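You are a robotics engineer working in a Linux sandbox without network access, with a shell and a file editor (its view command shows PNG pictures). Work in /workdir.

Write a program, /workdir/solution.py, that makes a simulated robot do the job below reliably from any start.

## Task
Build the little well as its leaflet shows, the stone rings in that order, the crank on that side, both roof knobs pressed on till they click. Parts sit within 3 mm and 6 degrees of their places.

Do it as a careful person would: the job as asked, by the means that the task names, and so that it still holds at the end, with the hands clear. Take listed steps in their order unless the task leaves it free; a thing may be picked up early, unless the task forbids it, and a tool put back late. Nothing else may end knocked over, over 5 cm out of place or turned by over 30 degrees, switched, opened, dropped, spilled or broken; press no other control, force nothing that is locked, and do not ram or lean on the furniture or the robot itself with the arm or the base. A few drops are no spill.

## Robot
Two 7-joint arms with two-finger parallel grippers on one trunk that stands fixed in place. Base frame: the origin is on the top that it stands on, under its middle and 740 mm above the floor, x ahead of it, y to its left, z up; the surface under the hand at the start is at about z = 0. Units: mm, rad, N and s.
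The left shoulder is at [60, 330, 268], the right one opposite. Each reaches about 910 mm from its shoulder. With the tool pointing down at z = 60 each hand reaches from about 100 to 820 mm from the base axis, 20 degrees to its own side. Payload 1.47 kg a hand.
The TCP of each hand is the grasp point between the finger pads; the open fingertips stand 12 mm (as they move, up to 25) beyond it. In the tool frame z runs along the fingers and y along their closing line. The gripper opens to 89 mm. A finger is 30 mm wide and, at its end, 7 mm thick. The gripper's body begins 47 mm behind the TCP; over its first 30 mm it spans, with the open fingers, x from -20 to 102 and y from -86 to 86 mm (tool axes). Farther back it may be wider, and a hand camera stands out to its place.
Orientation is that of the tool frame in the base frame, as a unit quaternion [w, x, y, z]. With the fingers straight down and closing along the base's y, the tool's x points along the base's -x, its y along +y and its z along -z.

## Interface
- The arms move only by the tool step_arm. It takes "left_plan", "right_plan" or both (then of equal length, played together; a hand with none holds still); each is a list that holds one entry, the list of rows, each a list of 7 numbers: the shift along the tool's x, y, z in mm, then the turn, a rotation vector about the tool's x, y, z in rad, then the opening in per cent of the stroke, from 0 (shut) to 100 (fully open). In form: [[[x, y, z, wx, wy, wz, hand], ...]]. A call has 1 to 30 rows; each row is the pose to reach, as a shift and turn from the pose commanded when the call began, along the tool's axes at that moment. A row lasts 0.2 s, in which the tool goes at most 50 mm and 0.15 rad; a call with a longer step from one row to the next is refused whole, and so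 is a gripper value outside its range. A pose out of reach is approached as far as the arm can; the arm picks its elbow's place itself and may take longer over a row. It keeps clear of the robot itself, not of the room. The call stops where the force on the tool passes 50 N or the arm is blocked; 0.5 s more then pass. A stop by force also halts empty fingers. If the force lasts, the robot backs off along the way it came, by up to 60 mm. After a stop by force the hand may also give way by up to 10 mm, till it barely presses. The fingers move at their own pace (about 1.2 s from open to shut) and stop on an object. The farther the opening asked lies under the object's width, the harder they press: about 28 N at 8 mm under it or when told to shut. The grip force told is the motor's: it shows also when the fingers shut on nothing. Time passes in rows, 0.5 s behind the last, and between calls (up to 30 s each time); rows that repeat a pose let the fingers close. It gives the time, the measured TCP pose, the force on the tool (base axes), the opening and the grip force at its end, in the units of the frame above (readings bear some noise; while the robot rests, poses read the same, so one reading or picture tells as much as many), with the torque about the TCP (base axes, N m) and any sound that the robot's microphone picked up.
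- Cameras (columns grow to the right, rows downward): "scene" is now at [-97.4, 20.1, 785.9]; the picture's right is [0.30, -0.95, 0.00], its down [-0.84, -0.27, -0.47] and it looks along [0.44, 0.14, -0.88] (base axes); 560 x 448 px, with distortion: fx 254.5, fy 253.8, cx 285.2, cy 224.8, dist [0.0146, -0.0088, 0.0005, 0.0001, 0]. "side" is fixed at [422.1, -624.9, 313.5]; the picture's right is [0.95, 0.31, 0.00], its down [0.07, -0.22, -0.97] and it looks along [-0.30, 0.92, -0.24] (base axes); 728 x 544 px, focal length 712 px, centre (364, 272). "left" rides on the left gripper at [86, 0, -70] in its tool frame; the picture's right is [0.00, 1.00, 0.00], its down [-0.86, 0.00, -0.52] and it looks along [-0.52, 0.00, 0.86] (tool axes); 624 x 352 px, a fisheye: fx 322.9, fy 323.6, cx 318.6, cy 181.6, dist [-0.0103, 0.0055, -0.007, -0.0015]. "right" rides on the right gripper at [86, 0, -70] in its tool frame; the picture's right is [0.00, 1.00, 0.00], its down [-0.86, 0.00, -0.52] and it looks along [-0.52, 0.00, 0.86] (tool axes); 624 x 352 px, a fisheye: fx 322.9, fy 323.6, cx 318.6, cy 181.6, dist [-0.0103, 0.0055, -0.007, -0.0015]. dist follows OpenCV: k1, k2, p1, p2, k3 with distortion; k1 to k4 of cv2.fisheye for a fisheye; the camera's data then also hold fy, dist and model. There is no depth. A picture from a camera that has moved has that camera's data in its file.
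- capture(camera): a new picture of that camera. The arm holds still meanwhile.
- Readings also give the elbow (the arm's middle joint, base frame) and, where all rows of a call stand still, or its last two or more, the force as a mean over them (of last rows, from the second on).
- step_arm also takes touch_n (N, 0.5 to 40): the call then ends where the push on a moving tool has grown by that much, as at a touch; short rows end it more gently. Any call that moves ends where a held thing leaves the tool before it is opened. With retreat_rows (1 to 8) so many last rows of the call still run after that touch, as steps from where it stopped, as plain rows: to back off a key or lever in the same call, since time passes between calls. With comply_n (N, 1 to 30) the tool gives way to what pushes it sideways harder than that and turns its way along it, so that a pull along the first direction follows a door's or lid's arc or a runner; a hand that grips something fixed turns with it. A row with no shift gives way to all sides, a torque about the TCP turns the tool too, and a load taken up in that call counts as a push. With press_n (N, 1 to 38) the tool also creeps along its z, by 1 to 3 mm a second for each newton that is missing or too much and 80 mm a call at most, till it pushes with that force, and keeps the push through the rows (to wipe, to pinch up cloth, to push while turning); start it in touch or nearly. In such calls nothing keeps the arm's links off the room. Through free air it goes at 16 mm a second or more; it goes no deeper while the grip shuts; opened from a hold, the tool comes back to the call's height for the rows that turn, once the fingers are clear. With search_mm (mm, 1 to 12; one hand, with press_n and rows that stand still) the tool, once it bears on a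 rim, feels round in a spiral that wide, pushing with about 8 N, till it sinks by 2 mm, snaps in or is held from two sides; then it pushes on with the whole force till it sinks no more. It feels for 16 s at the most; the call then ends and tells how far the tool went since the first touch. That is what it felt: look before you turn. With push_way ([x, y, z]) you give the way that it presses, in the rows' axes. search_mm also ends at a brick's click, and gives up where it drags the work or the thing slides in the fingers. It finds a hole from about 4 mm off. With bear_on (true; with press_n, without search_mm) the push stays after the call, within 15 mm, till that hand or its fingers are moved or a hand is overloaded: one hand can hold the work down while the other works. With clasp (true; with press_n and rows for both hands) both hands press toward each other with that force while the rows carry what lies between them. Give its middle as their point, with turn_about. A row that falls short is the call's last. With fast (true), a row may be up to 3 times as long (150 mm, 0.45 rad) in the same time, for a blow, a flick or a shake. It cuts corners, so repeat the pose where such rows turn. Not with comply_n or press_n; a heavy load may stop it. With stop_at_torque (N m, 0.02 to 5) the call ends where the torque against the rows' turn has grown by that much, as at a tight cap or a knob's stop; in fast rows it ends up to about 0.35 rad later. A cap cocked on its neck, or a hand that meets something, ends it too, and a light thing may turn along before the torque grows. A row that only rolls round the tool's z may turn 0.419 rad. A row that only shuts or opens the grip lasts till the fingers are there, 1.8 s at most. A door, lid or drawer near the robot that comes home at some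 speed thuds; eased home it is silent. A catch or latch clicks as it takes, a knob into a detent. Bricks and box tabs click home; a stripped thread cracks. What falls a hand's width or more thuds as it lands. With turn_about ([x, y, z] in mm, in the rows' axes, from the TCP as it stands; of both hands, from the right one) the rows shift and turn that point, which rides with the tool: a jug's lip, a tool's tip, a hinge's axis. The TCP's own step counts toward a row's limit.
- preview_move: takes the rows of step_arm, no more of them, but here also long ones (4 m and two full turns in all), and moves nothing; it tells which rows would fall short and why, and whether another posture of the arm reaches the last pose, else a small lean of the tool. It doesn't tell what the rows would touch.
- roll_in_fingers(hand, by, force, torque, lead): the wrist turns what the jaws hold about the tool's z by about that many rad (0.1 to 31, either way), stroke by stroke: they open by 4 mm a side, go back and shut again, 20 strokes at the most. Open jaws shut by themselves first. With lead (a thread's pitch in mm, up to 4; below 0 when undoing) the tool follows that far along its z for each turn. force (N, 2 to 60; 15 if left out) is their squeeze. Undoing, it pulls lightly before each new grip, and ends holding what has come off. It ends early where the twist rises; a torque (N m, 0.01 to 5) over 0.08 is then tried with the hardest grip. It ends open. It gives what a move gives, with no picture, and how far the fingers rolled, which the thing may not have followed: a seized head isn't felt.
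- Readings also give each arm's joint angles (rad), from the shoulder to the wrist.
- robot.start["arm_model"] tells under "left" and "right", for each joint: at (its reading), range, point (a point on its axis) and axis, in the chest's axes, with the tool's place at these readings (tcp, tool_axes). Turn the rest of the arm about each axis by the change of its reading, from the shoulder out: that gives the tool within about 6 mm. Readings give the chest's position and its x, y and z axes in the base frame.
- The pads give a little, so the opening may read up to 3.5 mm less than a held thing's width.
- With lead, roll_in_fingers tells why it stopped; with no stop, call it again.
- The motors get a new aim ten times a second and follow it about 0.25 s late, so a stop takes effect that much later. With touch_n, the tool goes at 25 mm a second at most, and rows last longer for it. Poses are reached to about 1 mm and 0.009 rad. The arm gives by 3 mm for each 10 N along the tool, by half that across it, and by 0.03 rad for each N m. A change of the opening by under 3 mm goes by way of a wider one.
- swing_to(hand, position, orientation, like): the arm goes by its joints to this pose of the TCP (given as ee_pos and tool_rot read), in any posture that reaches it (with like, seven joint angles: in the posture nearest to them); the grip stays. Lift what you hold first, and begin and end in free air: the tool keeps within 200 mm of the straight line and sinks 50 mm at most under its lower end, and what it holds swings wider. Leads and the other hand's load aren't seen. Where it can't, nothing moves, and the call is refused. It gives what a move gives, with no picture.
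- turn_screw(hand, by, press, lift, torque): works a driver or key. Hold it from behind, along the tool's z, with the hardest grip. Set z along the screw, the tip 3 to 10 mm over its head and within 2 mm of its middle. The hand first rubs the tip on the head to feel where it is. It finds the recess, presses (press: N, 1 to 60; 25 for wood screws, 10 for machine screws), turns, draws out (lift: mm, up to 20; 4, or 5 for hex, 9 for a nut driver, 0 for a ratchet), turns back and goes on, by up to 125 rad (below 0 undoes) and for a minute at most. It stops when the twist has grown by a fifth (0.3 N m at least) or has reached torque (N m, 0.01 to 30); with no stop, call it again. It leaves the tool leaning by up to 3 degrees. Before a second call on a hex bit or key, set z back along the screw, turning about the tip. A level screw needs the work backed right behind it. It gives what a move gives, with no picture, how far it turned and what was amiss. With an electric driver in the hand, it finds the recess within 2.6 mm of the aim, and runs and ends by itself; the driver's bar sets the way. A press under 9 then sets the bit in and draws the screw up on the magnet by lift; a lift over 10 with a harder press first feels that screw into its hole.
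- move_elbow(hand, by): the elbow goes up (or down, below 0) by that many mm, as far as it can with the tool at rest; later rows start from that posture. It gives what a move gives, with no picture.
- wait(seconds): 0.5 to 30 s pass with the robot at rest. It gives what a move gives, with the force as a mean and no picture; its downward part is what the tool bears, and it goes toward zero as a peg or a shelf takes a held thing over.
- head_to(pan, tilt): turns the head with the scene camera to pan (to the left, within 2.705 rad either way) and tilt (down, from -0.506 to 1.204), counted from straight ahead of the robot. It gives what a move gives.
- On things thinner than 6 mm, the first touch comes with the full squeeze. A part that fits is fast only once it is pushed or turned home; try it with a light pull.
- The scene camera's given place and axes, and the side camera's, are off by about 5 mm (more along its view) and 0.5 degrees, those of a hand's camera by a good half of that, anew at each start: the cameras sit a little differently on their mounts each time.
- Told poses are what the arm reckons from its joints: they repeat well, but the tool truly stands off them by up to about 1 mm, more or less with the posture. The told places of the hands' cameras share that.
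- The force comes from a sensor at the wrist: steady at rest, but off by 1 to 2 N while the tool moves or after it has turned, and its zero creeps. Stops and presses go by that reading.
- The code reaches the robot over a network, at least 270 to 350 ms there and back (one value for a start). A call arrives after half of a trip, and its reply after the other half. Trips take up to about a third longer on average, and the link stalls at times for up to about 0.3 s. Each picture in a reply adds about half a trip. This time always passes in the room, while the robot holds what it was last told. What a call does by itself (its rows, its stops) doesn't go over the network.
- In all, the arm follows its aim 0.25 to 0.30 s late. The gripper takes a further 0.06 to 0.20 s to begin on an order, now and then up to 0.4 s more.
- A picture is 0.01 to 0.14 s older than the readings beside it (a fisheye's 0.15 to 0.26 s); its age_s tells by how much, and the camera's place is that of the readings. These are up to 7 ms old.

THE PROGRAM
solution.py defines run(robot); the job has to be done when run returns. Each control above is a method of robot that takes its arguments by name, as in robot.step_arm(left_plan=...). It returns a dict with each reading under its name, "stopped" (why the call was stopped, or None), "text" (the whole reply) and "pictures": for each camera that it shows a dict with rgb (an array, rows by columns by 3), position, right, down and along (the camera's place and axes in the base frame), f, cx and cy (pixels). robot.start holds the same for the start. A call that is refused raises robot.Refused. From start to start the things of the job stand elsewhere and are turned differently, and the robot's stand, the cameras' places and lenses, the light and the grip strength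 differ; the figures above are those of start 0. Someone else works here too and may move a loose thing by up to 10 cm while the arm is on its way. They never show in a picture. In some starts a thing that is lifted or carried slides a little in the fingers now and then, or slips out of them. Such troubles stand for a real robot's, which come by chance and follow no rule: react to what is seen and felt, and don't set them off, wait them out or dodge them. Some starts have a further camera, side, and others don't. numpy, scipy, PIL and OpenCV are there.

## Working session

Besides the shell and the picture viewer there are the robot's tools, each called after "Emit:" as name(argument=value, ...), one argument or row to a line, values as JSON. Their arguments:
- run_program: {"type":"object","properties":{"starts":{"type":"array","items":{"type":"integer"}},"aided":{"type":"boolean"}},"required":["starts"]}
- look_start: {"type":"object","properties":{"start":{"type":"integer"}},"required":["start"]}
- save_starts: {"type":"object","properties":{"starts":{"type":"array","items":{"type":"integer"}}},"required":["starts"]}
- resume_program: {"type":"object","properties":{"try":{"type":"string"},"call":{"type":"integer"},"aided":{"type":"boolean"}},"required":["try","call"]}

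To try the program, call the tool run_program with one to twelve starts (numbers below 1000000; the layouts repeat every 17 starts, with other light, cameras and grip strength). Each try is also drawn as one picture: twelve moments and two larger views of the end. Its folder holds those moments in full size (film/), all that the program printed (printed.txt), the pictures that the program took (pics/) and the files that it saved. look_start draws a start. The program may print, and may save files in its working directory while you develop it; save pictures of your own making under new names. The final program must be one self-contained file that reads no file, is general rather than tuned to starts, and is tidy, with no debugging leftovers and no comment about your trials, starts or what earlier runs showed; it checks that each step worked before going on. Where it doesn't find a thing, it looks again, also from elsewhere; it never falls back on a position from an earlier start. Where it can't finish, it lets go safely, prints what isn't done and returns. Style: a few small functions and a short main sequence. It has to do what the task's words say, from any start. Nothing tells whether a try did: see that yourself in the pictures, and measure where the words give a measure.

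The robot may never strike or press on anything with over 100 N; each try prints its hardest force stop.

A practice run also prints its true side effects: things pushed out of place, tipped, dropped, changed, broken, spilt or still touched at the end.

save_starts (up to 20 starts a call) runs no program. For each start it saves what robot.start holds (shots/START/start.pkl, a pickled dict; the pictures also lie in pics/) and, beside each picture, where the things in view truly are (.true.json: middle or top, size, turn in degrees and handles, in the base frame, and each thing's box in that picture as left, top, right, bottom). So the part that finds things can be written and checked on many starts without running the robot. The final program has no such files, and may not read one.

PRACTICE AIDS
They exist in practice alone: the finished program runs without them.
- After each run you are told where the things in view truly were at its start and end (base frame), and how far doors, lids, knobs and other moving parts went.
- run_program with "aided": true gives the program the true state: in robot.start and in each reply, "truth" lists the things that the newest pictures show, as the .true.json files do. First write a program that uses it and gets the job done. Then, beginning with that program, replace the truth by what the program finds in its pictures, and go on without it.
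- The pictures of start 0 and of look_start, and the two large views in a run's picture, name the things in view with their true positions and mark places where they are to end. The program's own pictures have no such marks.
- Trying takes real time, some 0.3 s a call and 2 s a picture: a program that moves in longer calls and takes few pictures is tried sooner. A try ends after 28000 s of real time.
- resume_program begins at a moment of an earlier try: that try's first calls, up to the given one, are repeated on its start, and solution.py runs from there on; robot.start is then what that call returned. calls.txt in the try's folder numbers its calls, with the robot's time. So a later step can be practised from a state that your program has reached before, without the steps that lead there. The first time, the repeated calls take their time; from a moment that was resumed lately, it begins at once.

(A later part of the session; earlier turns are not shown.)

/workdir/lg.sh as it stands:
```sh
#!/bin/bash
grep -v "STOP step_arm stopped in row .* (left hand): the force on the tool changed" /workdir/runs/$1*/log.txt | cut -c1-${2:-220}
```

```bash
cd /workdir; ./lg.sh 018 170
```

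```text
find block 0 0.22 [229.59 310.52   0.     0.     0.     1.97]
find block 1 0.24 [230.26 310.54   0.     0.     0.     1.76]
find block 2 0.24 [230.26 310.54   0.     0.     0.     1.76]
find block 3 0.25 [230.26 310.51   0.     0.     0.     1.76]
find roof 0 0.45 [376.98 386.8    0.     0.     0.    15.15]
find beam 0 0.55 [325.59 239.24   0.     0.     0.    88.68]
find windlass 0 0.40 [390.63 155.68   0.    -0.    -0.   -90.34]
find red ring 0 0.48 [216.56 -82.44   0.     0.     0.     0.  ]
find cream ring 0 0.49 [120.37   8.29   0.     0.     0.     0.  ]
find grey ring 0 0.57 [385.71  -2.1    0.     0.     0.     0.  ]
find grey ring 0 0.56 [297.99  19.12   0.     0.     0.     0.  ]
find knob 0 0.49 [138.9   65.89   0.     0.     0.     0.  ]
find knob 0 0.42 [ 152.77 -139.47    0.      0.      0.      0.  ]
find pail 0 0.27 [415.52 267.74   0.     0.     0.    94.96]
rings [0.03 0.04 0.02 0.16] [-0.06 -0.01 -0.04 -1.  ]
crank [0.2  0.01]
wall 488 base [237.11 150.15  -0.     0.06   0.06 -90.45] 8
== STEP 0 grey ring clock 106.80 cpu 62.61 call 29
look grey ring 0.58 [1.48 0.07 0.  ] other 0.58 1.49
between 0.07 1.00 [-1.1  -1.33  0.  ] hold [ -0.   0. -15.]
TROUBLE the grey ring isn't between the fingers 120.90 [387.5  -2.4  23.9]
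look grey ring 0.04 [-2.05 -3.16  0.  ] other 0.58 61.77
look grey ring 0.56 [ 0.44 -0.28  0.  ] other 0.56 0.52
between 0.56 1.00 [-0.13 -0.02  0.01] hold [  -0.   -0. -120.]
shut 53.60
hold firm 0.47 [-0.73 -1.16 -0.07] slid 0.54 [-2.04  1.78 -1.1 ] 
base 0.61 0.48 [-0.04  0.24  0.54 -0.1 ]
insert [0. 0.] short -0.70 of 46 foot [ 0.44 -0.92]
base 0.44 1.41 [-0.45 -0.48 -0.37  0.27]
check 0.48 1.26 [ 0.61 -1.11 -0.96  0.32 -1.63 -0.  ]
== STEP 1 cream ring clock 167.50 cpu 72.41 call 62
look cream ring 0.51 [ 1.12 -0.04  0.  ] other 0.51 1.12
between 0.49 1.00 [ 0.75  0.48 -0.01] hold [  9.42  -3.9  134.73]
shut 52.40
hold firm 0.50 [ 0.4  -1.37 -0.39] slid 0.54 [-0.59  1.51 -0.94] 
base 0.61 0.61 [ 0.22 -0.35 -0.84 -0.14]
insert [0. 0.] short 0.28 of 34 foot [ 0.21 -0.26]
base 0.45 1.67 [-0.05 -0.36  0.5  -0.17]
check 0.53 1.22 [ 0.31  0.36 -0.03  0.86 -1.1   0.  ]
== STEP 2 grey ring clock 210.30 cpu 76.18 call 87
look grey ring 0.55 [ 1.11 -0.8   0.  ] other 0.55 1.37
between 0.57 1.00 [0.25 0.39 0.01] hold [  -0.   -0. -105.]
shut 52.80
hold firm 0.47 [ 0.53 -0.67 -0.13] slid 0.54 [-0.96  1.93 -1.41] 
base 0.62 0.46 [ 0.31  0.39 -0.32  0.24]
insert [0. 0.] short 0.86 of 22 foot [ 0.93 -1.05]
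base 0.48 1.35 [-0.24  0.65  0.16  0.1 ]
check 0.51 0.93 [-0.05  0.25 -0.22 -1.62 -0.46 -0.  ]
== STEP 3 red ring clock 246.30 cpu 79.61 call 110
look red ring 0.46 [ 0.51 -1.04  0.  ] other 0.46 1.16
between 0.59 1.00 [ 0.06  0.31 -0.01] hold [ -0.   0. -75.]
shut 58.00
hold firm 0.52 [ 0.5  -1.18 -0.34] slid 0.54 [-0.22  1.07 -1.  ] 
base 0.67 0.39 [ 0.4   0.33  0.76 -0.36]
insert [0. 0.] short -0.49 of 10 foot [ 0.71 -0.81]
base 0.45 0.90 [-1.15 -0.9  -0.23  0.31]
check 0.45 1.72 [-0.28 -0.76 -0.88  0.06  0.44  0.  ]
== STEP 4 pail clock 284.30 cpu 82.74 call 134
look pail 0.30 [-1.99  1.39 -9.37] other 0.30 3.12
between 0.37 1.00 [ 0.46 -0.19 -1.11] hold [ -14.73  -11.18 -104.82]
shut 20.40
hold firm 0.38 [-0.21 -1.12  1.47] slid 0.46 [-2.01  2.51  4.05] SLID
base 0.80 0.29 [ 1.24 -0.3  -0.52 -0.18]
insert [0. 0.] short -0.64 of 6 foot [ 0.74 -0.1 ]
base 0.50 0.56 [-2.13 -1.37 -1.8   0.03]
check 0.39 1.29 [-2.76 -0.68  0.32  3.87  1.6  -1.27]
== STEP 5 post clock 321.50 cpu 85.13 call 157
look post 0.43 [-0.33 -0.31 -0.84] other 0.43 0.94
between 0.47 0.71 [ 0.72 -0.34 -0.  ] hold [ 12.45  -0.16 178.05]
shut 12.00
hold firm 0.63 [-1.19  1.22 -0.02] slid 0.63 [-0.64 -0.37 -1.33] 
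base 0.67 0.30 [2.03 2.33 0.64 0.27]
insert [0. 0.] short 1.68 of 18 foot [ 1.12 -0.22]
base 0.56 0.46 [-0.16 -0.44  0.5   0.08]
check 0.57 1.77 [-0.16  0.18  0.94  0.07 -0.31 -0.36]
== STEP 6 post clock 364.10 cpu 88.81 call 182
look post 0.44 [-0.16 -0.02  0.46] other 0.24 60.09
between 0.63 0.78 [ 0.38  0.18 -0.41] hold [ 24.78  -0.43 176.31]
shut 12.00
hold firm 0.59 [0.11 0.45 0.31] slid 0.54 [-0.77 -0.44  4.28] 
base 0.63 0.59 [-0.4   0.02  0.59 -0.28]
insert [0. 0.] short 0.31 of 18 foot [0.49 0.22]
base 0.48 1.06 [ 0.15 -0.16  0.35 -0.1 ]
  post 0.62 1.69 [50.84 20.1 ]
check 0.47 1.76 [-0.41 -0.57  0.26  0.17 -0.26 -0.35]
== STEP 7 windlass clock 405.40 cpu 92.17 call 207
look windlass 0.54 [-0.16  1.17 -0.19] other 0.54 1.32
between 0.50 0.97 [ 0.27 -0.05  0.  ] hold [ 0.    0.   90.54]
shut 15.20
hold firm 0.57 [0.4  0.66 0.19] slid 0.57 [ 0.49 -0.03  0.21] 
hold firm 0.52 [-0.78  0.62 -0.1 ] slid 0.52 [-0.8  -0.02 -0.1 ] 
base 0.50 1.03 [-0.36 -0.16 -0.06  0.13]
  post 0.60 1.78 [51.7  20.28]
  post 0.46 1.76 [-51.78  18.48]
insert [0. 0.] short 0.70 of 9 foot [-0.26 -0.67]
base 0.46 0.89 [ 0.44  0.04  0.03 -0.24]
  post 0.66 0.61 [51.46 13.77]
  post 0.50 1.52 [-52.4  15.7]
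check 0.58 1.29 [ 0.1  -2.52  0.56 -1.44 -0.04 -0.55]
== STEP 8 beam clock 455.50 cpu 96.08 call 237
look beam 0.67 [-0.57 -0.44 -0.06] other 0.67 0.76
between 0.74 1.00 [0.26 0.2  0.02] hold [ 0.    0.   91.38]
shut 16.00
hold firm 0.73 [-0.05  0.14 -0.06] slid 0.76 [-0.35  0.97 -0.6 ] 
hold firm 0.62 [-0.3   1.13 -0.43] slid 0.61 [-0.24 -0.25 -0.33] 
base 0.48 0.94 [-0.57 -0.05  0.43  0.07]
  post 0.58 1.39 [51.59 13.64]
  post 0.46 1.59 [-51.72  15.4 ]
insert [0. 0.] short -0.41 of 45 foot [ 0.95 -1.06]
base 0.49 0.93 [ 0.17 -0.11 -0.23  0.06]
  post 0.68 0.67 [52.25 20.08]
  post 0.55 1.17 [-52.06  18.57]
check 0.66 1.51 [-0.41 -1.42  0.14 -1.64  0.13  0.26]
== STEP 9 roof clock 504.00 cpu 99.33 call 267
look roof 0.50 [-0.54  0.23 -0.15] other 0.50 0.72
between 0.55 0.82 [-0.08  0.13  0.06] hold [  0.   0. 165.]
shut 14.00
hold firm 0.67 [-1.53 -0.92 -0.12] slid 0.67 [-1.57  0.25 -0.12] 
hold firm 0.68 [ 0.01  0.72 -0.  ] slid 0.68 [ 0.01 -0.16 -0.01] 
base 0.56 0.34 [ 0.36 -0.2  -0.04  0.34]
  post 0.57 0.93 [51.71 22.08]
  post 0.42 0.61 [-52.34  20.97]
insert [0. 0.] short 0.18 of 35 foot [ 0.12 -0.71]
base 0.54 0.67 [ 0.16  0.11 -0.38 -0.24]
  post 0.48 0.13 [51.47 21.91]
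  post 0.49 0.10 [-51.4   21.19]
check 0.46 1.67 [-0.    0.97  0.87 -0.12  0.09 -0.08]
== STEP 10 knob clock 553.20 cpu 104.11 call 297
look knob 0.53 [ 1.68 -2.1   0.  ] other 0.53 2.72
between 0.50 1.00 [ 0.19 -0.16  0.  ] hold [ -0.   0. -30.]
shut 14.40
hold firm 0.48 [ 0.95 -1.49 -0.18] slid 0.50 [-0.67  1.96 -0.24] 
hold firm 0.54 [ 0.3   0.82 -0.25] slid 0.55 [-0.21  0.7  -1.63] 
base 0.46 0.43 [0.02 0.06 0.16 0.12]
  post 0.44 0.10 [50.52 21.35]
  post 0.42 0.16 [-52.15  21.15]
  TEXT heard: snap
insert [0. 0.] short 0.67 of 7 foot [ 0.13 -0.25]
base 0.50 0.44 [-0.23 -0.32  0.06  0.02]
  post 0.46 0.10 [50.48 21.76]
  post 0.39 0.04 [-54.88  22.76]
check 0.51 1.89 [ 0.65 -0.9   1.01 -1.78  0.54  0.  ]
== STEP 11 knob clock 602.50 cpu 110.04 call 327
look knob 0.53 [-0.12 -0.22  0.  ] other 0.53 0.25
between 0.53 1.00 [-0.05  0.46  0.02] hold [ -0.   0. -90.]
shut 14.40
hold firm 0.51 [-0.91 -1.23 -0.21] slid 0.53 [-2.02  1.23 -0.53] 
hold firm 0.53 [ 0.47  0.75 -0.26] slid 0.58 [-0.77  1.49 -0.9 ] 
base 0.49 0.80 [ 1.45  0.77  0.58 -0.04]
  post 0.54 0.65 [49.97 21.18]
  post 0.00 0.00 [-54.88  22.76]
  TEXT heard: snap
insert [0. 0.] short -0.10 of 7 foot [ 0.37 -0.35]
base 0.50 0.76 [-0.63  0.07 -0.36  0.17]
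  post 0.62 0.54 [50.42 20.6 ]
  post 0.00 0.00 [-54.88  22.76]
check 0.51 2.00 [ 0.63  1.27  0.68 -1.11 -0.62 -0.  ]
END 647.10 113.31
```

```bash
cd /workdir; ls; cat build.sh resume.sh lg.sh; wc -l src/*.py
```

```text
build.sh
dev
lg.sh
pics
resume.sh
runs
shots
solution.py
src
start0
#!/bin/bash
cd /workdir; python3 - "$@" <<'P'
import glob,sys
parts=[open(f).read().strip('\n') for f in sorted(glob.glob('src/*.py'))]+[open(f).read() for f in sys.argv[1:]]
open('solution.py','w').write('\n\n\n'.join(parts)+'\n')
P
python3 -c "import solution"
#!/bin/bash
# ./resume.sh RUN STEP : builds solution.py to go on from that step; prints the call number
cd /workdir; python3 - "$@" <<'P'
import glob,sys,base64,pickle
f=glob.glob('runs/%s*/state%s.pkl'%tuple(sys.argv[1:3]))[0]; b=open(f,'rb').read()
open('dev/state.py','w').write('STATE = pickle.loads(base64.b64decode(%r))\n'%base64.b64encode(b))
c=pickle.loads(b)['calls']; print(f,'call',c, [l for l in open(f.rsplit('/',1)[0]+'/calls.txt') if l.startswith('%d '%c)])
P
./build.sh dev/log.py dev/state.py
#!/bin/bash
grep -v "STOP step_arm stopped in row .* (left hand): the force on the tool changed" /workdir/runs/$1*/log.txt | cut -c1-${2:-220}
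   15 src/00_head.py
  135 src/10_geometry.py
   97 src/20_parts.py
  245 src/30_sight.py
  286 src/40_arm.py
  164 src/50_room.py
   67 src/55_leaflet.py
  124 src/60_pick.py
  130 src/70_put.py
   54 src/80_job.py
 1317 total
```

```bash
cd /workdir; cat src/00_head.py src/10_geometry.py src/20_parts.py src/30_sight.py
```

```text
"""Builds the little well that its leaflet shows.

The hand camera is calibrated on the well's base, the leaflet is read, and each part is found by
fitting its shape to the edges in the pictures. A part is looked at again before it is gripped, in
the fingers and in its place. Lengths are in mm, angles in degrees (joints in rad), poses are 4 x 4.
"""
import itertools
import re
from collections import namedtuple

import cv2
import numpy as np
from numpy.linalg import inv, norm
from scipy.optimize import least_squares
from scipy.spatial.transform import Rotation
# ---------------------------------------------------------------- poses and solids

def shift(x=0.0, y=0.0, z=0.0):
    pose = np.eye(4)
    pose[:3, 3] = x, y, z
    return pose


def turn(x=0.0, y=0.0, z=0.0):
    """The pose turned by a rotation vector in degrees."""
    pose = np.eye(4)
    pose[:3, :3] = cv2.Rodrigues(np.radians([x, y, z], dtype=float))[0]
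    return pose


def twist(six):
    return shift(*six[:3]) @ turn(*six[3:])


def untwist(pose):
    return np.r_[pose[:3, 3], Rotation.from_matrix(pose[:3, :3]).as_rotvec(degrees=True)]


def moved(pose, points):
    return np.asarray(points, float) @ pose[:3, :3].T + pose[:3, 3]


def spot(pose):
    return pose[:3, 3]


def heading(pose):
    return np.degrees(np.arctan2(pose[1, 0], pose[0, 0]))


def unit(vectors):
    return vectors / (norm(vectors, axis=-1, keepdims=True) + 1e-9)


def grid(*axes):
    return np.stack(np.meshgrid(*axes, indexing="ij"), -1)


Solid = namedtuple("Solid", "kind pose half")  # a flat one is only an outline, as of a hole


def box(x, y, z, pose=np.eye(4)):
    """A block given by its ranges along x, y and z."""
    ends = np.array([x, y, z], float)
    return Solid("box", pose @ shift(*ends.mean(1)), np.ptp(ends, axis=1) / 2)


def rod(radius, z, pose=np.eye(4)):
    return Solid("rod", pose @ shift(z=np.mean(z)), np.array([radius, radius, np.ptp(z) / 2]))


def ball(radius, middle):
    return Solid("ball", shift(*middle), np.full(3, float(radius)))


def square(half, z, pose=np.eye(4)):
    return box((-half, half), (-half, half), z, pose)


def placed(pose, solids):
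    return [solid._replace(pose=pose @ solid.pose) for solid in solids]


def local(solid, points):
    return (points - solid.pose[:3, 3]) @ solid.pose[:3, :3]


def distance(solids, points):
    """How far each point is from the nearest solid; below zero inside."""
    nearest = np.full(points.shape[:-1], 1e4)
    for solid in solids:
        p = np.abs(local(solid, points))
        if solid.kind == "ball":
            over = norm(p, axis=-1, keepdims=True) - solid.half[0]
        elif solid.kind == "rod":
            over = np.stack([norm(p[..., :2], axis=-1), p[..., 2]], -1) - solid.half[1:]
        else:
            over = p - solid.half
        nearest = np.minimum(nearest, norm(np.maximum(over, 0), axis=-1) + np.minimum(over.max(-1), 0))
    return nearest


def hidden(solids, points, eye, swell=-0.25):
    """Which points the solids hide from the eye."""
    result = np.zeros(len(points), bool)
    for solid in solids:
        if solid.half[2] == 0:
            continue
        p, half = local(solid, points), solid.half + swell
        d = local(solid, eye) - p + 1e-9
        ends = np.stack([(-half - p) / d, (half - p) / d])
        first, last = np.maximum(ends.min(0).max(1), 0), np.minimum(ends.max(0).min(1), 1)
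        if solid.kind != "box":
            n = 2 if solid.kind == "rod" else 3
            a, b = (d[:, :n] ** 2).sum(1), (p * d)[:, :n].sum(1)
            root = np.sqrt(np.maximum(b * b - a * ((p[:, :n] ** 2).sum(1) - half[0] ** 2), 0))
            first, last = np.maximum(first, (-b - root) / a), np.minimum(last, (-b + root) / a)
        result |= first < last
    return result


def curves(solid, eye, step):
    """The edges and contours of a solid as seen from the eye: runs of points in its own frame."""
    def line(a, b):
        return np.linspace(a, b, int(norm(np.subtract(a, b)) / step) + 3)

    def circle(middle, u, v):
        t = np.linspace(0, 2 * np.pi, int(2 * np.pi * norm(u) / step) + 9)[:, None]
        return middle + np.cos(t) * u + np.sin(t) * v

    r, _, h = solid.half
    if solid.kind == "ball":
        u = unit(np.cross(eye, [0.6, 0.8, 0.001]))
        return [circle(0, r * u, r * unit(np.cross(eye, u)))]
    levels = {h, -h}
    if solid.kind == "box":
        corners = list(itertools.product((r, -r), (solid.half[1], -solid.half[1]), levels))
        return [line(a, b) for a, b in itertools.combinations(corners, 2) if np.not_equal(a, b).sum() == 1]
    runs = [circle([0, 0, z], np.array([r, 0, 0]), np.array([0, r, 0])) for z in levels]
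    if h and norm(eye[:2]) > r:
        for t in np.arctan2(eye[1], eye[0]) + np.array([1, -1]) * np.arccos(r / norm(eye[:2])):
            runs.append(line([r * np.cos(t), r * np.sin(t), -h], [r * np.cos(t), r * np.sin(t), h]))
    return runs


def outline(solids, eye, step):
    """Points along all edges and contours, with the way each runs."""
    runs = [moved(solid.pose, run) for solid in solids for run in curves(solid, local(solid, eye), step)]
    return (np.concatenate([(run[1:] + run[:-1]) / 2 for run in runs]),
            unit(np.concatenate([run[1:] - run[:-1] for run in runs])))
# ---------------------------------------------------------------- the kit and the robot as solids

# A paint is a tint and its spread; a tint is log brightness, red over green and green over blue against the table.
PAINTS = {"wood": ((-0.35, 0.2, 0.18), (0.5, 0.07, 0.09)), "brass": ((-0.3, 0.2, 0.48), (0.5, 0.08, 0.15)),
          "green": ((-0.42, -0.09, 0.04), (0.3, 0.035, 0.06)), "slate": ((-0.72, 0, -0.1), (0.25, 0.05, 0.08)),
          "red": ((-0.34, 0.23, 0), (0.5, 0.07, 0.06)), "tin": ((-0.4, -0.04, -0.07), (0.35, 0.04, 0.07)),
          "grey": ((-0.22, -0.01, -0.03), (0.35, 0.04, 0.04)), "cream": ((-0.12, 0.03, 0.06), (0.35, 0.04, 0.04)),
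          "print": ((-0.5, -0.02, -0.04), (0.2, 0.06, 0.08))}

# The probes are points that show the paint; after a turn by the period about z the part looks the same.
Kind = namedtuple("Kind", "shape paint probes period pinch", defaults=[None])
# The fingers close on this width at this height, along y turned by one of the yaws; their tips stay above the floor.
Pinch = namedtuple("Pinch", "width height floor yaws", defaults=[(0,)])
ANY_YAW = range(0, 180, 15)


def dots(x, y, z):
    return grid(x, y, z).reshape(-1, 3).astype(float)


def ring(paint, radius):
    probes = [spot(turn(z=angle) @ shift(22.7, 0, 12)) for angle in range(0, 360, 30)]
    return Kind([rod(radius, (0.8, 12)), rod(19.3, (12, 12))], paint, np.array(probes), 0, Pinch(2 * radius, 6, 2, ANY_YAW))


ALONG_X = turn(y=90)
SHAFT, SEAT = shift(0, 8.2, 14), shift(-44.9, -32.2, 14)
SOCKETS = [shift(-52, 20, 14), shift(52, 20, 14)]
NESTS = [shift(-30, 0, 5), shift(30, 0, 5)]
SHEET = shift(z=6) @ turn(x=60)
AXLE = shift(z=8) @ turn(x=-17)
KINDS = {
    "base": Kind([box((-77.9, 77.9), (-55.7, 55.7), (0, 12.5)), rod(18.3, (0, 46), SHAFT), rod(15.2, (46, 46), SHAFT),
                  rod(14.3, (0, 5.6), SEAT), rod(11.3, (5.6, 5.6), SEAT),
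                  *(square(10.3, (0, 18.1), socket) for socket in SOCKETS),
                  *(square(6.4, (18.1, 18.1), socket) for socket in SOCKETS)],
                 "green", dots((-70, -20, 25, 70), (-48, -10, 48), [12]), 360),
    "leaflet": Kind([box((-210, 210), (0, 300), (-2, 0), SHEET), box((78.5, 169.5), (11, 77.5), (0, 0), SHEET),
                     *(box((-201, 201), (7.5, top), (0, 0), SHEET) for top in (94.5, 182, 269.5)),
                     *(box(u, (95, 269), (0, 0), SHEET) for u in ((-101, 0), (0, 101)))],
                    "print", moved(SHEET, dots((85, 110, 135, 160), (18, 40), [0])), 360),
    "block": Kind([box((-50, 50), (-18, 18), (0, 5)), *(square(17, (0, 18), nest) for nest in NESTS)],
                  "wood", dots((-42, -18, 18, 42), (-12, 12), [23]), 180),
    "grey ring": ring("grey", 26.7),
    "cream ring": ring("cream", 26.7),
    "red ring": ring("red", 28.7),
    "pail": Kind([rod(8.6, (0, 22.2)), rod(9.9, (22.2, 22.2)),
                  *(rod(0.9, (-4.2, 4.2), shift(z=21) @ turn(y=angle) @ shift(z=10.4) @ ALONG_X) for angle in (-66, -22, 22, 66))],
                 "tin", dots((-3, 3), (-3, 3), (6, 16)), 180, Pinch(20, 16, 10, (0, 20, -20, 40, -40))),
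    "post": Kind([square(5.9, (0, 111.7)), rod(2.95, (111.7, 156.5)), box((-4, 4), (-18.4, -6), (74.5, 78.5)),
                  *(box((-4, 4), y, (78.5, 87.2)) for y in ((-18.4, -15.4), (-7.9, -6)))],
                 "wood", dots([0], [0], range(30, 110, 10)), 360, Pinch(12, 102, 92, (0, 90))),
    "windlass": Kind(placed(AXLE, [rod(7.9, (-44, 44), ALONG_X), rod(2.9, (-59, 68.4), ALONG_X), rod(8.6, (-12.8, 12.8), ALONG_X),
                                   box((65, 67.6), (0, 20.2), (-2, 2)), rod(2.6, (67.6, 82.3), shift(y=18) @ ALONG_X)]),
                     "wood", dots((-40, -30, -20, 20, 30, 40), [0], [8]), 360, Pinch(16, 8, 2)),
    "beam": Kind([box((-64, 64), (-8, 8), (0, 10)), *(rod(4.15, (10, 10), shift(x)) for x in (-52, 52))],
                 "wood", dots((-60, -40, -20, 0, 20, 40, 60), [0], [10]), 180, Pinch(16, 5, 2)),
    "roof": Kind([box((-70, 70), (-7, 7), (9, 37)), *(rod(4.15, (37, 37), shift(x)) for x in (-52, 52)),
                  *(box((-70, 70), (0, 42), (-2, 0), turn(z=way) @ shift(0, 7, 27) @ turn(x=-35.5)) for way in (0, 180))],
                 "slate", dots((-60, -20, 20, 60), (-28, 28), [12]), 180, Pinch(14, 33, 28.5)),
    "knob": Kind([rod(6.7, (0.5, 6.8)), ball(7.1, (0, 0, 10.8))], "brass", dots((-2, 2), (-2, 2), [9]), 0, Pinch(15, 10, 3, ANY_YAW)),
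}

# The arm stretched upward, from its foot with y outward: link, the ends of a capsule and its radius.
LINKS = [(1, (0, 0, 170), (0, 10, 267), 50), (2, (0, -70, 267), (0, -70, 365), 52),
         (2, (0, 0, 365), (0, 0, 440), 48), (3, (0, 0, 440), (40, -10, 560), 52),
         (4, (52, 75, 560), (-15, 75, 660), 48), (4, (-25, 0, 660), (-25, 0, 740), 45),
         (5, (-25, 0, 800), (-25, -55, 903), 40), (6, (-25, 10, 903), (-101, 0, 903), 44),
         (6, (-101, 0, 940), (-101, 0, 1010), 43)]
HEAD_POLE = [rod(47, (0, 80)), box((-95, 70), (-27, 27), (80, 104)),
             rod(20, (0, 800), pose=shift(-2, 0, 104) @ turn(y=-14.3))]
DOWN = turn(y=180)
FULLY_OPEN = 88.8


def fingertip(opening):
    """How far the fingertips stand beyond the TCP."""
    return np.sqrt(55 ** 2 - (opening / 2 - 8.9) ** 2) - 30


def fingers(opening):
    tip, gap = fingertip(opening), opening / 2
    return [solid for side in (np.eye(4), turn(z=180)) for solid in placed(side, [
        box((-15, 15), (gap, gap + 7), (tip - 9, tip)), box((-15, 15), (gap, gap + 13), (-70, tip - 8)),
        box((-15, 15), (gap, gap + 45), (-80, tip - 45))])]


def hand_spheres(opening):
    """The gripper with its camera as rows of x, y, z and radius in the tool frame."""
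    tip, gap = fingertip(opening), opening / 2
    finger = [(x, gap + 3.5, tip - 3.5, 3.5) for x in (-11, -4, 4, 11)]
    finger += [(x, gap + y, tip, 0) for x in (-15, 15) for y in (0, 7)]
    finger += [(x, gap + 6.5, tip - back, 6.5) for x in (-9, 0, 9) for back in (14, 24, 34, 44)]
    finger += [(x, gap + 20, tip - 55, 10) for x in (-6, 6)]
    finger += [(x, 42 + 0.41 * opening, -45 - 0.29 * opening, 11) for x in (-5, 5)]
    finger += [(0, 30, -74, 26), (0, 28, -105, 32), (0, 8, -74, 26), (-47, 8, -92, 18), (88, 4, -80, 21)]
    return np.vstack([finger, np.multiply(finger, (1, -1, 1, 1)), [(60, 0, -104, 10), (0, 0, -135, 43)]])
# ---------------------------------------------------------------- pictures and fitting shapes to them

def camera_pose(picture):
    return np.vstack([np.column_stack([picture[key] for key in ("right", "down", "along", "position")]), (0, 0, 0, 1)])


class View:
    """A picture from an arm's fisheye camera, with the tool's pose and what the arm itself hides."""

    def __init__(self, picture, arm):
        self.told = camera_pose(picture)
        self.focus = np.array([picture["f"], picture["fy"]])
        self.middle = np.array([picture["cx"], picture["cy"]])
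        self.bend = np.r_[1, picture["dist"]][::-1]
        self.arm, self.tool = arm, arm.pose
        self.screens = placed(arm.pose, fingers(arm.opening)) + arm.solids(range(1, 4))
        self.rgb = cv2.GaussianBlur(picture["rgb"].astype(np.float32), (0, 0), 0.7)
        level = cv2.GaussianBlur(self.rgb, (0, 0), 4) + 0.15 * np.median(self.rgb)
        self.slopes = [cv2.Sobel(self.rgb, -1, dx, 1 - dx, scale=1 / 8) / level for dx in (1, 0)]
        self.noise = float(np.median(norm(self.slopes[0], axis=-1)))
        tint = np.log(self.rgb + 1) @ np.float32([[1 / 3, 1, 0], [1 / 3, -1, 1], [1 / 3, 0, -1]])
        self.tint = tint - np.median(tint[tint[..., 0] > np.percentile(tint[..., 0], 30)], 0)

    @property
    def camera(self):
        return self.told @ self.arm.mount_error

    def project(self, points, camera=None):
        """The pixels of points; those outside the lens's field get one far outside the picture."""
        p = moved(inv(self.camera if camera is None else camera), points)
        off = norm(p[..., :2], axis=-1) + 1e-9
        angle = np.arctan2(off, p[..., 2])
        r = np.where(angle < 1.03, angle * np.polyval(self.bend, angle ** 2), 9)
        return p[..., :2] * (r / off)[..., None] * self.focus + self.middle

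    def frames(self, pixels, rim=3):
        return ((pixels > rim) & (pixels < np.array(self.rgb.shape[1::-1]) - 1 - rim)).all(-1)

    def sees(self, points, screens=()):
        flat = points.reshape(-1, 3)
        clear = ~hidden([*self.screens, *screens], flat, spot(self.camera), 1.0)
        return (self.frames(self.project(flat)) & clear).reshape(points.shape[:-1])

    def tints(self, points):
        return sample(self.tint, self.project(points)[None])[0]


def sample(image, pixels):
    pixels = pixels.astype(np.float32)
    return cv2.remap(image, pixels[..., 0], pixels[..., 1], cv2.INTER_LINEAR, borderMode=cv2.BORDER_REPLICATE)


class Edges:
    """The visible edges of solids in one view, and the picture's edges across each of them."""
    STEP = 0.5

    def __init__(self, solids, view, screens):
        self.view, eye = view, spot(view.camera)
        points, ways = outline(solids, eye, max(1.0, norm(eye - spot(solids[0].pose)) / 120))
        seen = view.sees(points, screens) & ~hidden(solids, points, eye) & (points[:, 2] > 1.5)
        self.share = seen.sum() / max(1, (~hidden(solids, points, eye) & (points[:, 2] > 1.5)).sum())
        self.points, self.pixels = points[seen], view.project(points[seen])
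        self.along = unit(view.project(self.points + 0.2 * ways[seen]) - self.pixels)
        self.across = self.along @ [[0, 1], [-1, 0]]

    def offsets(self, motion=np.eye(4), camera=None):
        """How many pixels each edge moves across itself with this motion of the solids."""
        return ((self.view.project(moved(motion, self.points), camera) - self.pixels) * self.across).sum(1)

    def peaks(self, span):
        """Offsets across the edges, and the strength (0 to 1) of each picture edge that runs alike."""
        steps = np.arange(-np.ceil(span) - 1, np.ceil(span) + 1.1, self.STEP)
        line = self.pixels[:, None] + steps[:, None] * self.across[:, None]
        slope = np.stack([sum(sample(part, line + k * self.along[:, None]) for k in (-1.2, 0, 1.2)) / 3
                          for part in self.view.slopes], -1)
        across = norm((slope * self.across[:, None, None]).sum(-1), axis=-1)
        along = norm((slope * self.along[:, None, None]).sum(-1), axis=-1)
        before, at, after = across[:, :-2], across[:, 1:-1], across[:, 2:]
        clean = np.maximum(at - along[:, 1:-1] - self.view.noise, 0)
        strength = (at > before) & (at >= after)
        exact = steps[1:-1] + self.STEP / 2 * (before - after) / np.minimum(before - 2 * at + after, -1e-9)
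        return exact, strength * clean / (clean + self.view.noise + 0.012)

    def nearest(self, span):
        """The offset of the picture edge that belongs to each edge, and how sure that is."""
        offsets, strength = self.peaks(span)
        merit = strength * np.exp(-(offsets / span) ** 2)
        best = np.arange(len(merit)), merit.argmax(1)
        return np.clip(offsets[best], -2 * span, 2 * span), merit[best]


Fit = namedtuple("Fit", "pose score seen")
NOTHING = Fit(None, 0.0, 0.0)


def fit(shape, pose, views, reach, screens=(), axes=None, search=True):
    """Moves a shape onto the pictures' edges, by up to reach: three shifts and turns along the axes."""
    reach = np.array(reach, float)
    free = np.flatnonzero(reach)
    pivot = shift(*spot(pose)) if axes is None else axes
    total = np.zeros(6)

    def motion(six):
        return pivot @ twist(six) @ inv(pivot)

    def look():
        every = [Edges(placed(motion(total) @ pose, shape), view, screens) for view in views]
        every = [edges for edges in every if len(edges.points) > 5]
        back = inv(motion(total))
        return every, [np.stack([edges.offsets(motion(total + 0.1 * np.eye(6)[k]) @ back) * 10 for k in free], 1)
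                       for edges in every]

    dice = np.random.default_rng(0)
    for share in (1, 0.3) if search else ():
        every, rates = look()
        if not every:
            return Fit(pose, 0.0, 0.0)
        trials = dice.uniform(-1, 1, (2000, len(free))) * reach[free] * share
        merit = 0
        for edges, rate in zip(every, rates):
            offsets = trials @ rate.T
            strength = edges.peaks(min(np.abs(offsets).max(), 40))[1]
            blur = max(0.7, 0.2 * offsets.std()) / Edges.STEP
            strength = cv2.GaussianBlur(strength, (2 * int(3 * blur) + 1, 1), blur) * 2.5 * blur
            columns = np.rint(offsets / Edges.STEP + strength.shape[1] // 2).astype(int)
            merit += np.minimum(strength, 1)[np.arange(len(rate)), columns.clip(0, strength.shape[1] - 1)].sum(1)
        total[free] += trials[np.argmax(merit)]
    for span in (2.5, 1.8, 1.2, 1.2):
        every, rates = look()
        if not every:
            return Fit(pose, 0.0, 0.0)
        offsets, merit = np.hstack([edges.nearest(span) for edges in every])
        rate, prior = np.vstack(rates), 6 / reach[free] ** 2
        total[free] += np.linalg.solve((rate.T * merit) @ rate + np.diag(prior),
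                                       rate.T @ (merit * offsets) - prior * total[free])
    return Fit(motion(total) @ pose, float(merit.mean()), float(sum(edges.share for edges in every)))


def calibrate(arm, shape, pose, views):
    """Works out how the arm's camera truly sits from views of a shape on the table; gives the shape's pose."""
    spread = np.array([5, 5, 5, 0.3, 0.3, 0.3, 50, 50, 0.2, 0.4, 0.4, 10])
    for reach in (12, 2):
        seen = [fit(shape, pose, [view], (reach, reach, reach, 1, 1, 3)).pose for view in views]
        every = [Edges(placed(at, shape), view, ()) for at, view in zip(seen, views)]
        level = shift(*spot(pose)[:2]) @ turn(z=heading(pose))

        def misses(x):
            return np.hstack([edges.offsets(level @ twist(x[6:]) @ inv(at), edges.view.told @ twist(x[:6]))
                              * 12 / np.sqrt(len(edges.points)) for at, edges in zip(seen, every)] + [x / spread])

        found = least_squares(misses, np.zeros(12)).x
        arm.mount_error, pose = twist(found[:6]), level @ twist(found[6:])
    return pose


def likeness(paint, tints):
    middle, spread = PAINTS[paint]
    return np.exp(-(((tints - middle) / spread) ** 2).sum(-1) / 2)


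def paint_match(kind, pose, views, screens):
    """How well the pictures show the kind's paint where the part would be, from 0 to 1."""
    probes = moved(pose, kind.probes)
    tints = np.vstack([view.tints(probes)[view.sees(probes, screens)] for view in views])
    return likeness(kind.paint, tints).sum() / (len(tints) + 0.5)


class Plan:
    """A piece of the table seen from above, put together from views for any height."""
    CELL = 2

    def __init__(self, views, middle, half, screens):
        self.views, self.screens, self.layers = views, screens, {}
        self.cells = grid(*(np.arange(m - h, m + h, self.CELL) for m, h in zip(middle, half)), [0])[:, :, 0]

    def layer(self, height):
        """For each view what it sees and its tints; and the edges of all, as vectors of twice their angle."""
        if height not in self.layers:
            points, seen, tints, edges = self.cells + (0, 0, height), [], [], 0
            for view in self.views:
                coarse = np.float32(view.sees(points[::3, ::3], self.screens))
                seen.append(cv2.resize(cv2.erode(coarse, None), points.shape[1::-1]))
                pixels = view.project(points)
                tints.append(sample(view.tint, pixels))
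                across, down = (sample(slope, pixels) for slope in view.slopes)
                u, v = (np.gradient(pixels, axis=axis).astype(np.float32) for axis in (0, 1))
                slope = across * (u[..., :1] + 1j * v[..., :1]) + down * (u[..., 1:] + 1j * v[..., 1:])
                strength = np.maximum(np.sqrt((across ** 2 + down ** 2).sum(-1)) - view.noise, 0)
                way = (slope ** 2).sum(-1)
                edges += seen[-1] * way / (abs(way) + 1e-9) * strength / (strength + view.noise + 0.012)
            shares = np.array(seen) / (sum(seen) + 0.3)
            edges = np.stack([edges.real, edges.imag], -1) / (sum(seen) + 0.3)[..., None]
            self.layers[height] = shares, np.array(tints), cv2.GaussianBlur(edges, (0, 0), 0.7).view(np.complex64)[..., 0]
        return self.layers[height]

    def read(self, maps, points, spots):
        """The values of maps (one for each point) at the points, when these are set down at each spot."""
        cells = spots[:, None] + np.rint(points[:, :2] / self.CELL).astype(int)
        cells = cells.clip(0, np.array(self.cells.shape[:2]) - 1)
        return np.stack([one[cells[:, k, 0], cells[:, k, 1]] for k, one in enumerate(maps)], 1)

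    def guesses(self, kind, rest, yaws, count=6):
        """Poses in which a part that rests like this may lie, the likeliest first."""
        solids, probes, above = placed(rest, kind.shape), moved(rest, kind.probes), np.array([0, 0, 1e4])
        points, ways = outline(solids, above, 1)
        keep = np.flatnonzero(~hidden(solids, points, above) & (abs(ways[:, 2]) < 0.9) & (points[:, 2] < 70))
        keep = keep[::len(keep) // 80 + 1]
        points, ways = points[keep], unit(ways[keep, :2]) @ (1, 1j)
        edges = [self.layer(5 * round(z / 5))[2] for z in points[:, 2]]
        shares, tints, _ = self.layer(5 * round(probes[:, 2].mean() / 5))
        paint = (shares * likeness(kind.paint, tints)).sum(0)
        painted, found = np.argwhere(paint > 0.25), []
        for yaw in yaws:
            turned = moved(turn(z=yaw), probes)
            spots = painted - np.rint(turned[len(turned) // 2, :2] / self.CELL).astype(int)
            match = self.read([paint] * len(probes), turned, spots).mean(1)
            spots, match = spots[match > 0.25], match[match > 0.25]
            wanted = -(ways * np.exp(1j * np.radians(yaw))) ** 2
            merit = (self.read(edges, moved(turn(z=yaw), points), spots) * wanted.conj()).real.mean(1) * np.sqrt(match)
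            found += [(merit[k], *(self.cells[0, 0, :2] + spots[k] * self.CELL), yaw) for k in np.argsort(-merit)[:400]]
        poses = []
        for _, x, y, yaw in sorted(found, reverse=True):
            pose = shift(x, y) @ turn(z=yaw) @ rest
            if all(np.abs(moved(pose, kind.probes) - moved(other, kind.probes)).max() > 12 for other in poses):
                poses.append(pose)
                if len(poses) == count:
                    break
        return poses


def settle(kind, pose, views, screens, reach=None):
    """Fits a part to the views; the score also counts its paint, and is nil where little of it is seen."""
    if reach is None:
        reach = (4, 4, 0, 0, 0, np.clip(100 / (1 + np.abs(kind.probes[:, :2]).max()), 4, 20) * bool(kind.period))
    found = fit(kind.shape, pose, views, reach, screens)
    paint = paint_match(kind, found.pose, views, screens)
    return found._replace(score=found.score * np.sqrt(paint) * min(1, found.seen / 0.6))


def table_edge(view, beyond):
    """The strength and y of the longest step from light to dark that runs along x, beyond a given y."""
    cells = grid(spot(view.camera)[0] + np.arange(-200, 200, 8), np.arange(beyond, beyond + 500), [0])[:, :, 0]
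    light = np.where(view.sees(cells), sample(view.tint[..., 0], view.project(cells)), np.nan)
    drop = np.sort(np.nan_to_num(light[:, :-6] - light[:, 6:], nan=-1), 0)[-24:].mean(0, where=np.arange(24)[:, None] < 8)
    return drop.max(), beyond + 3 + drop.argmax()
```

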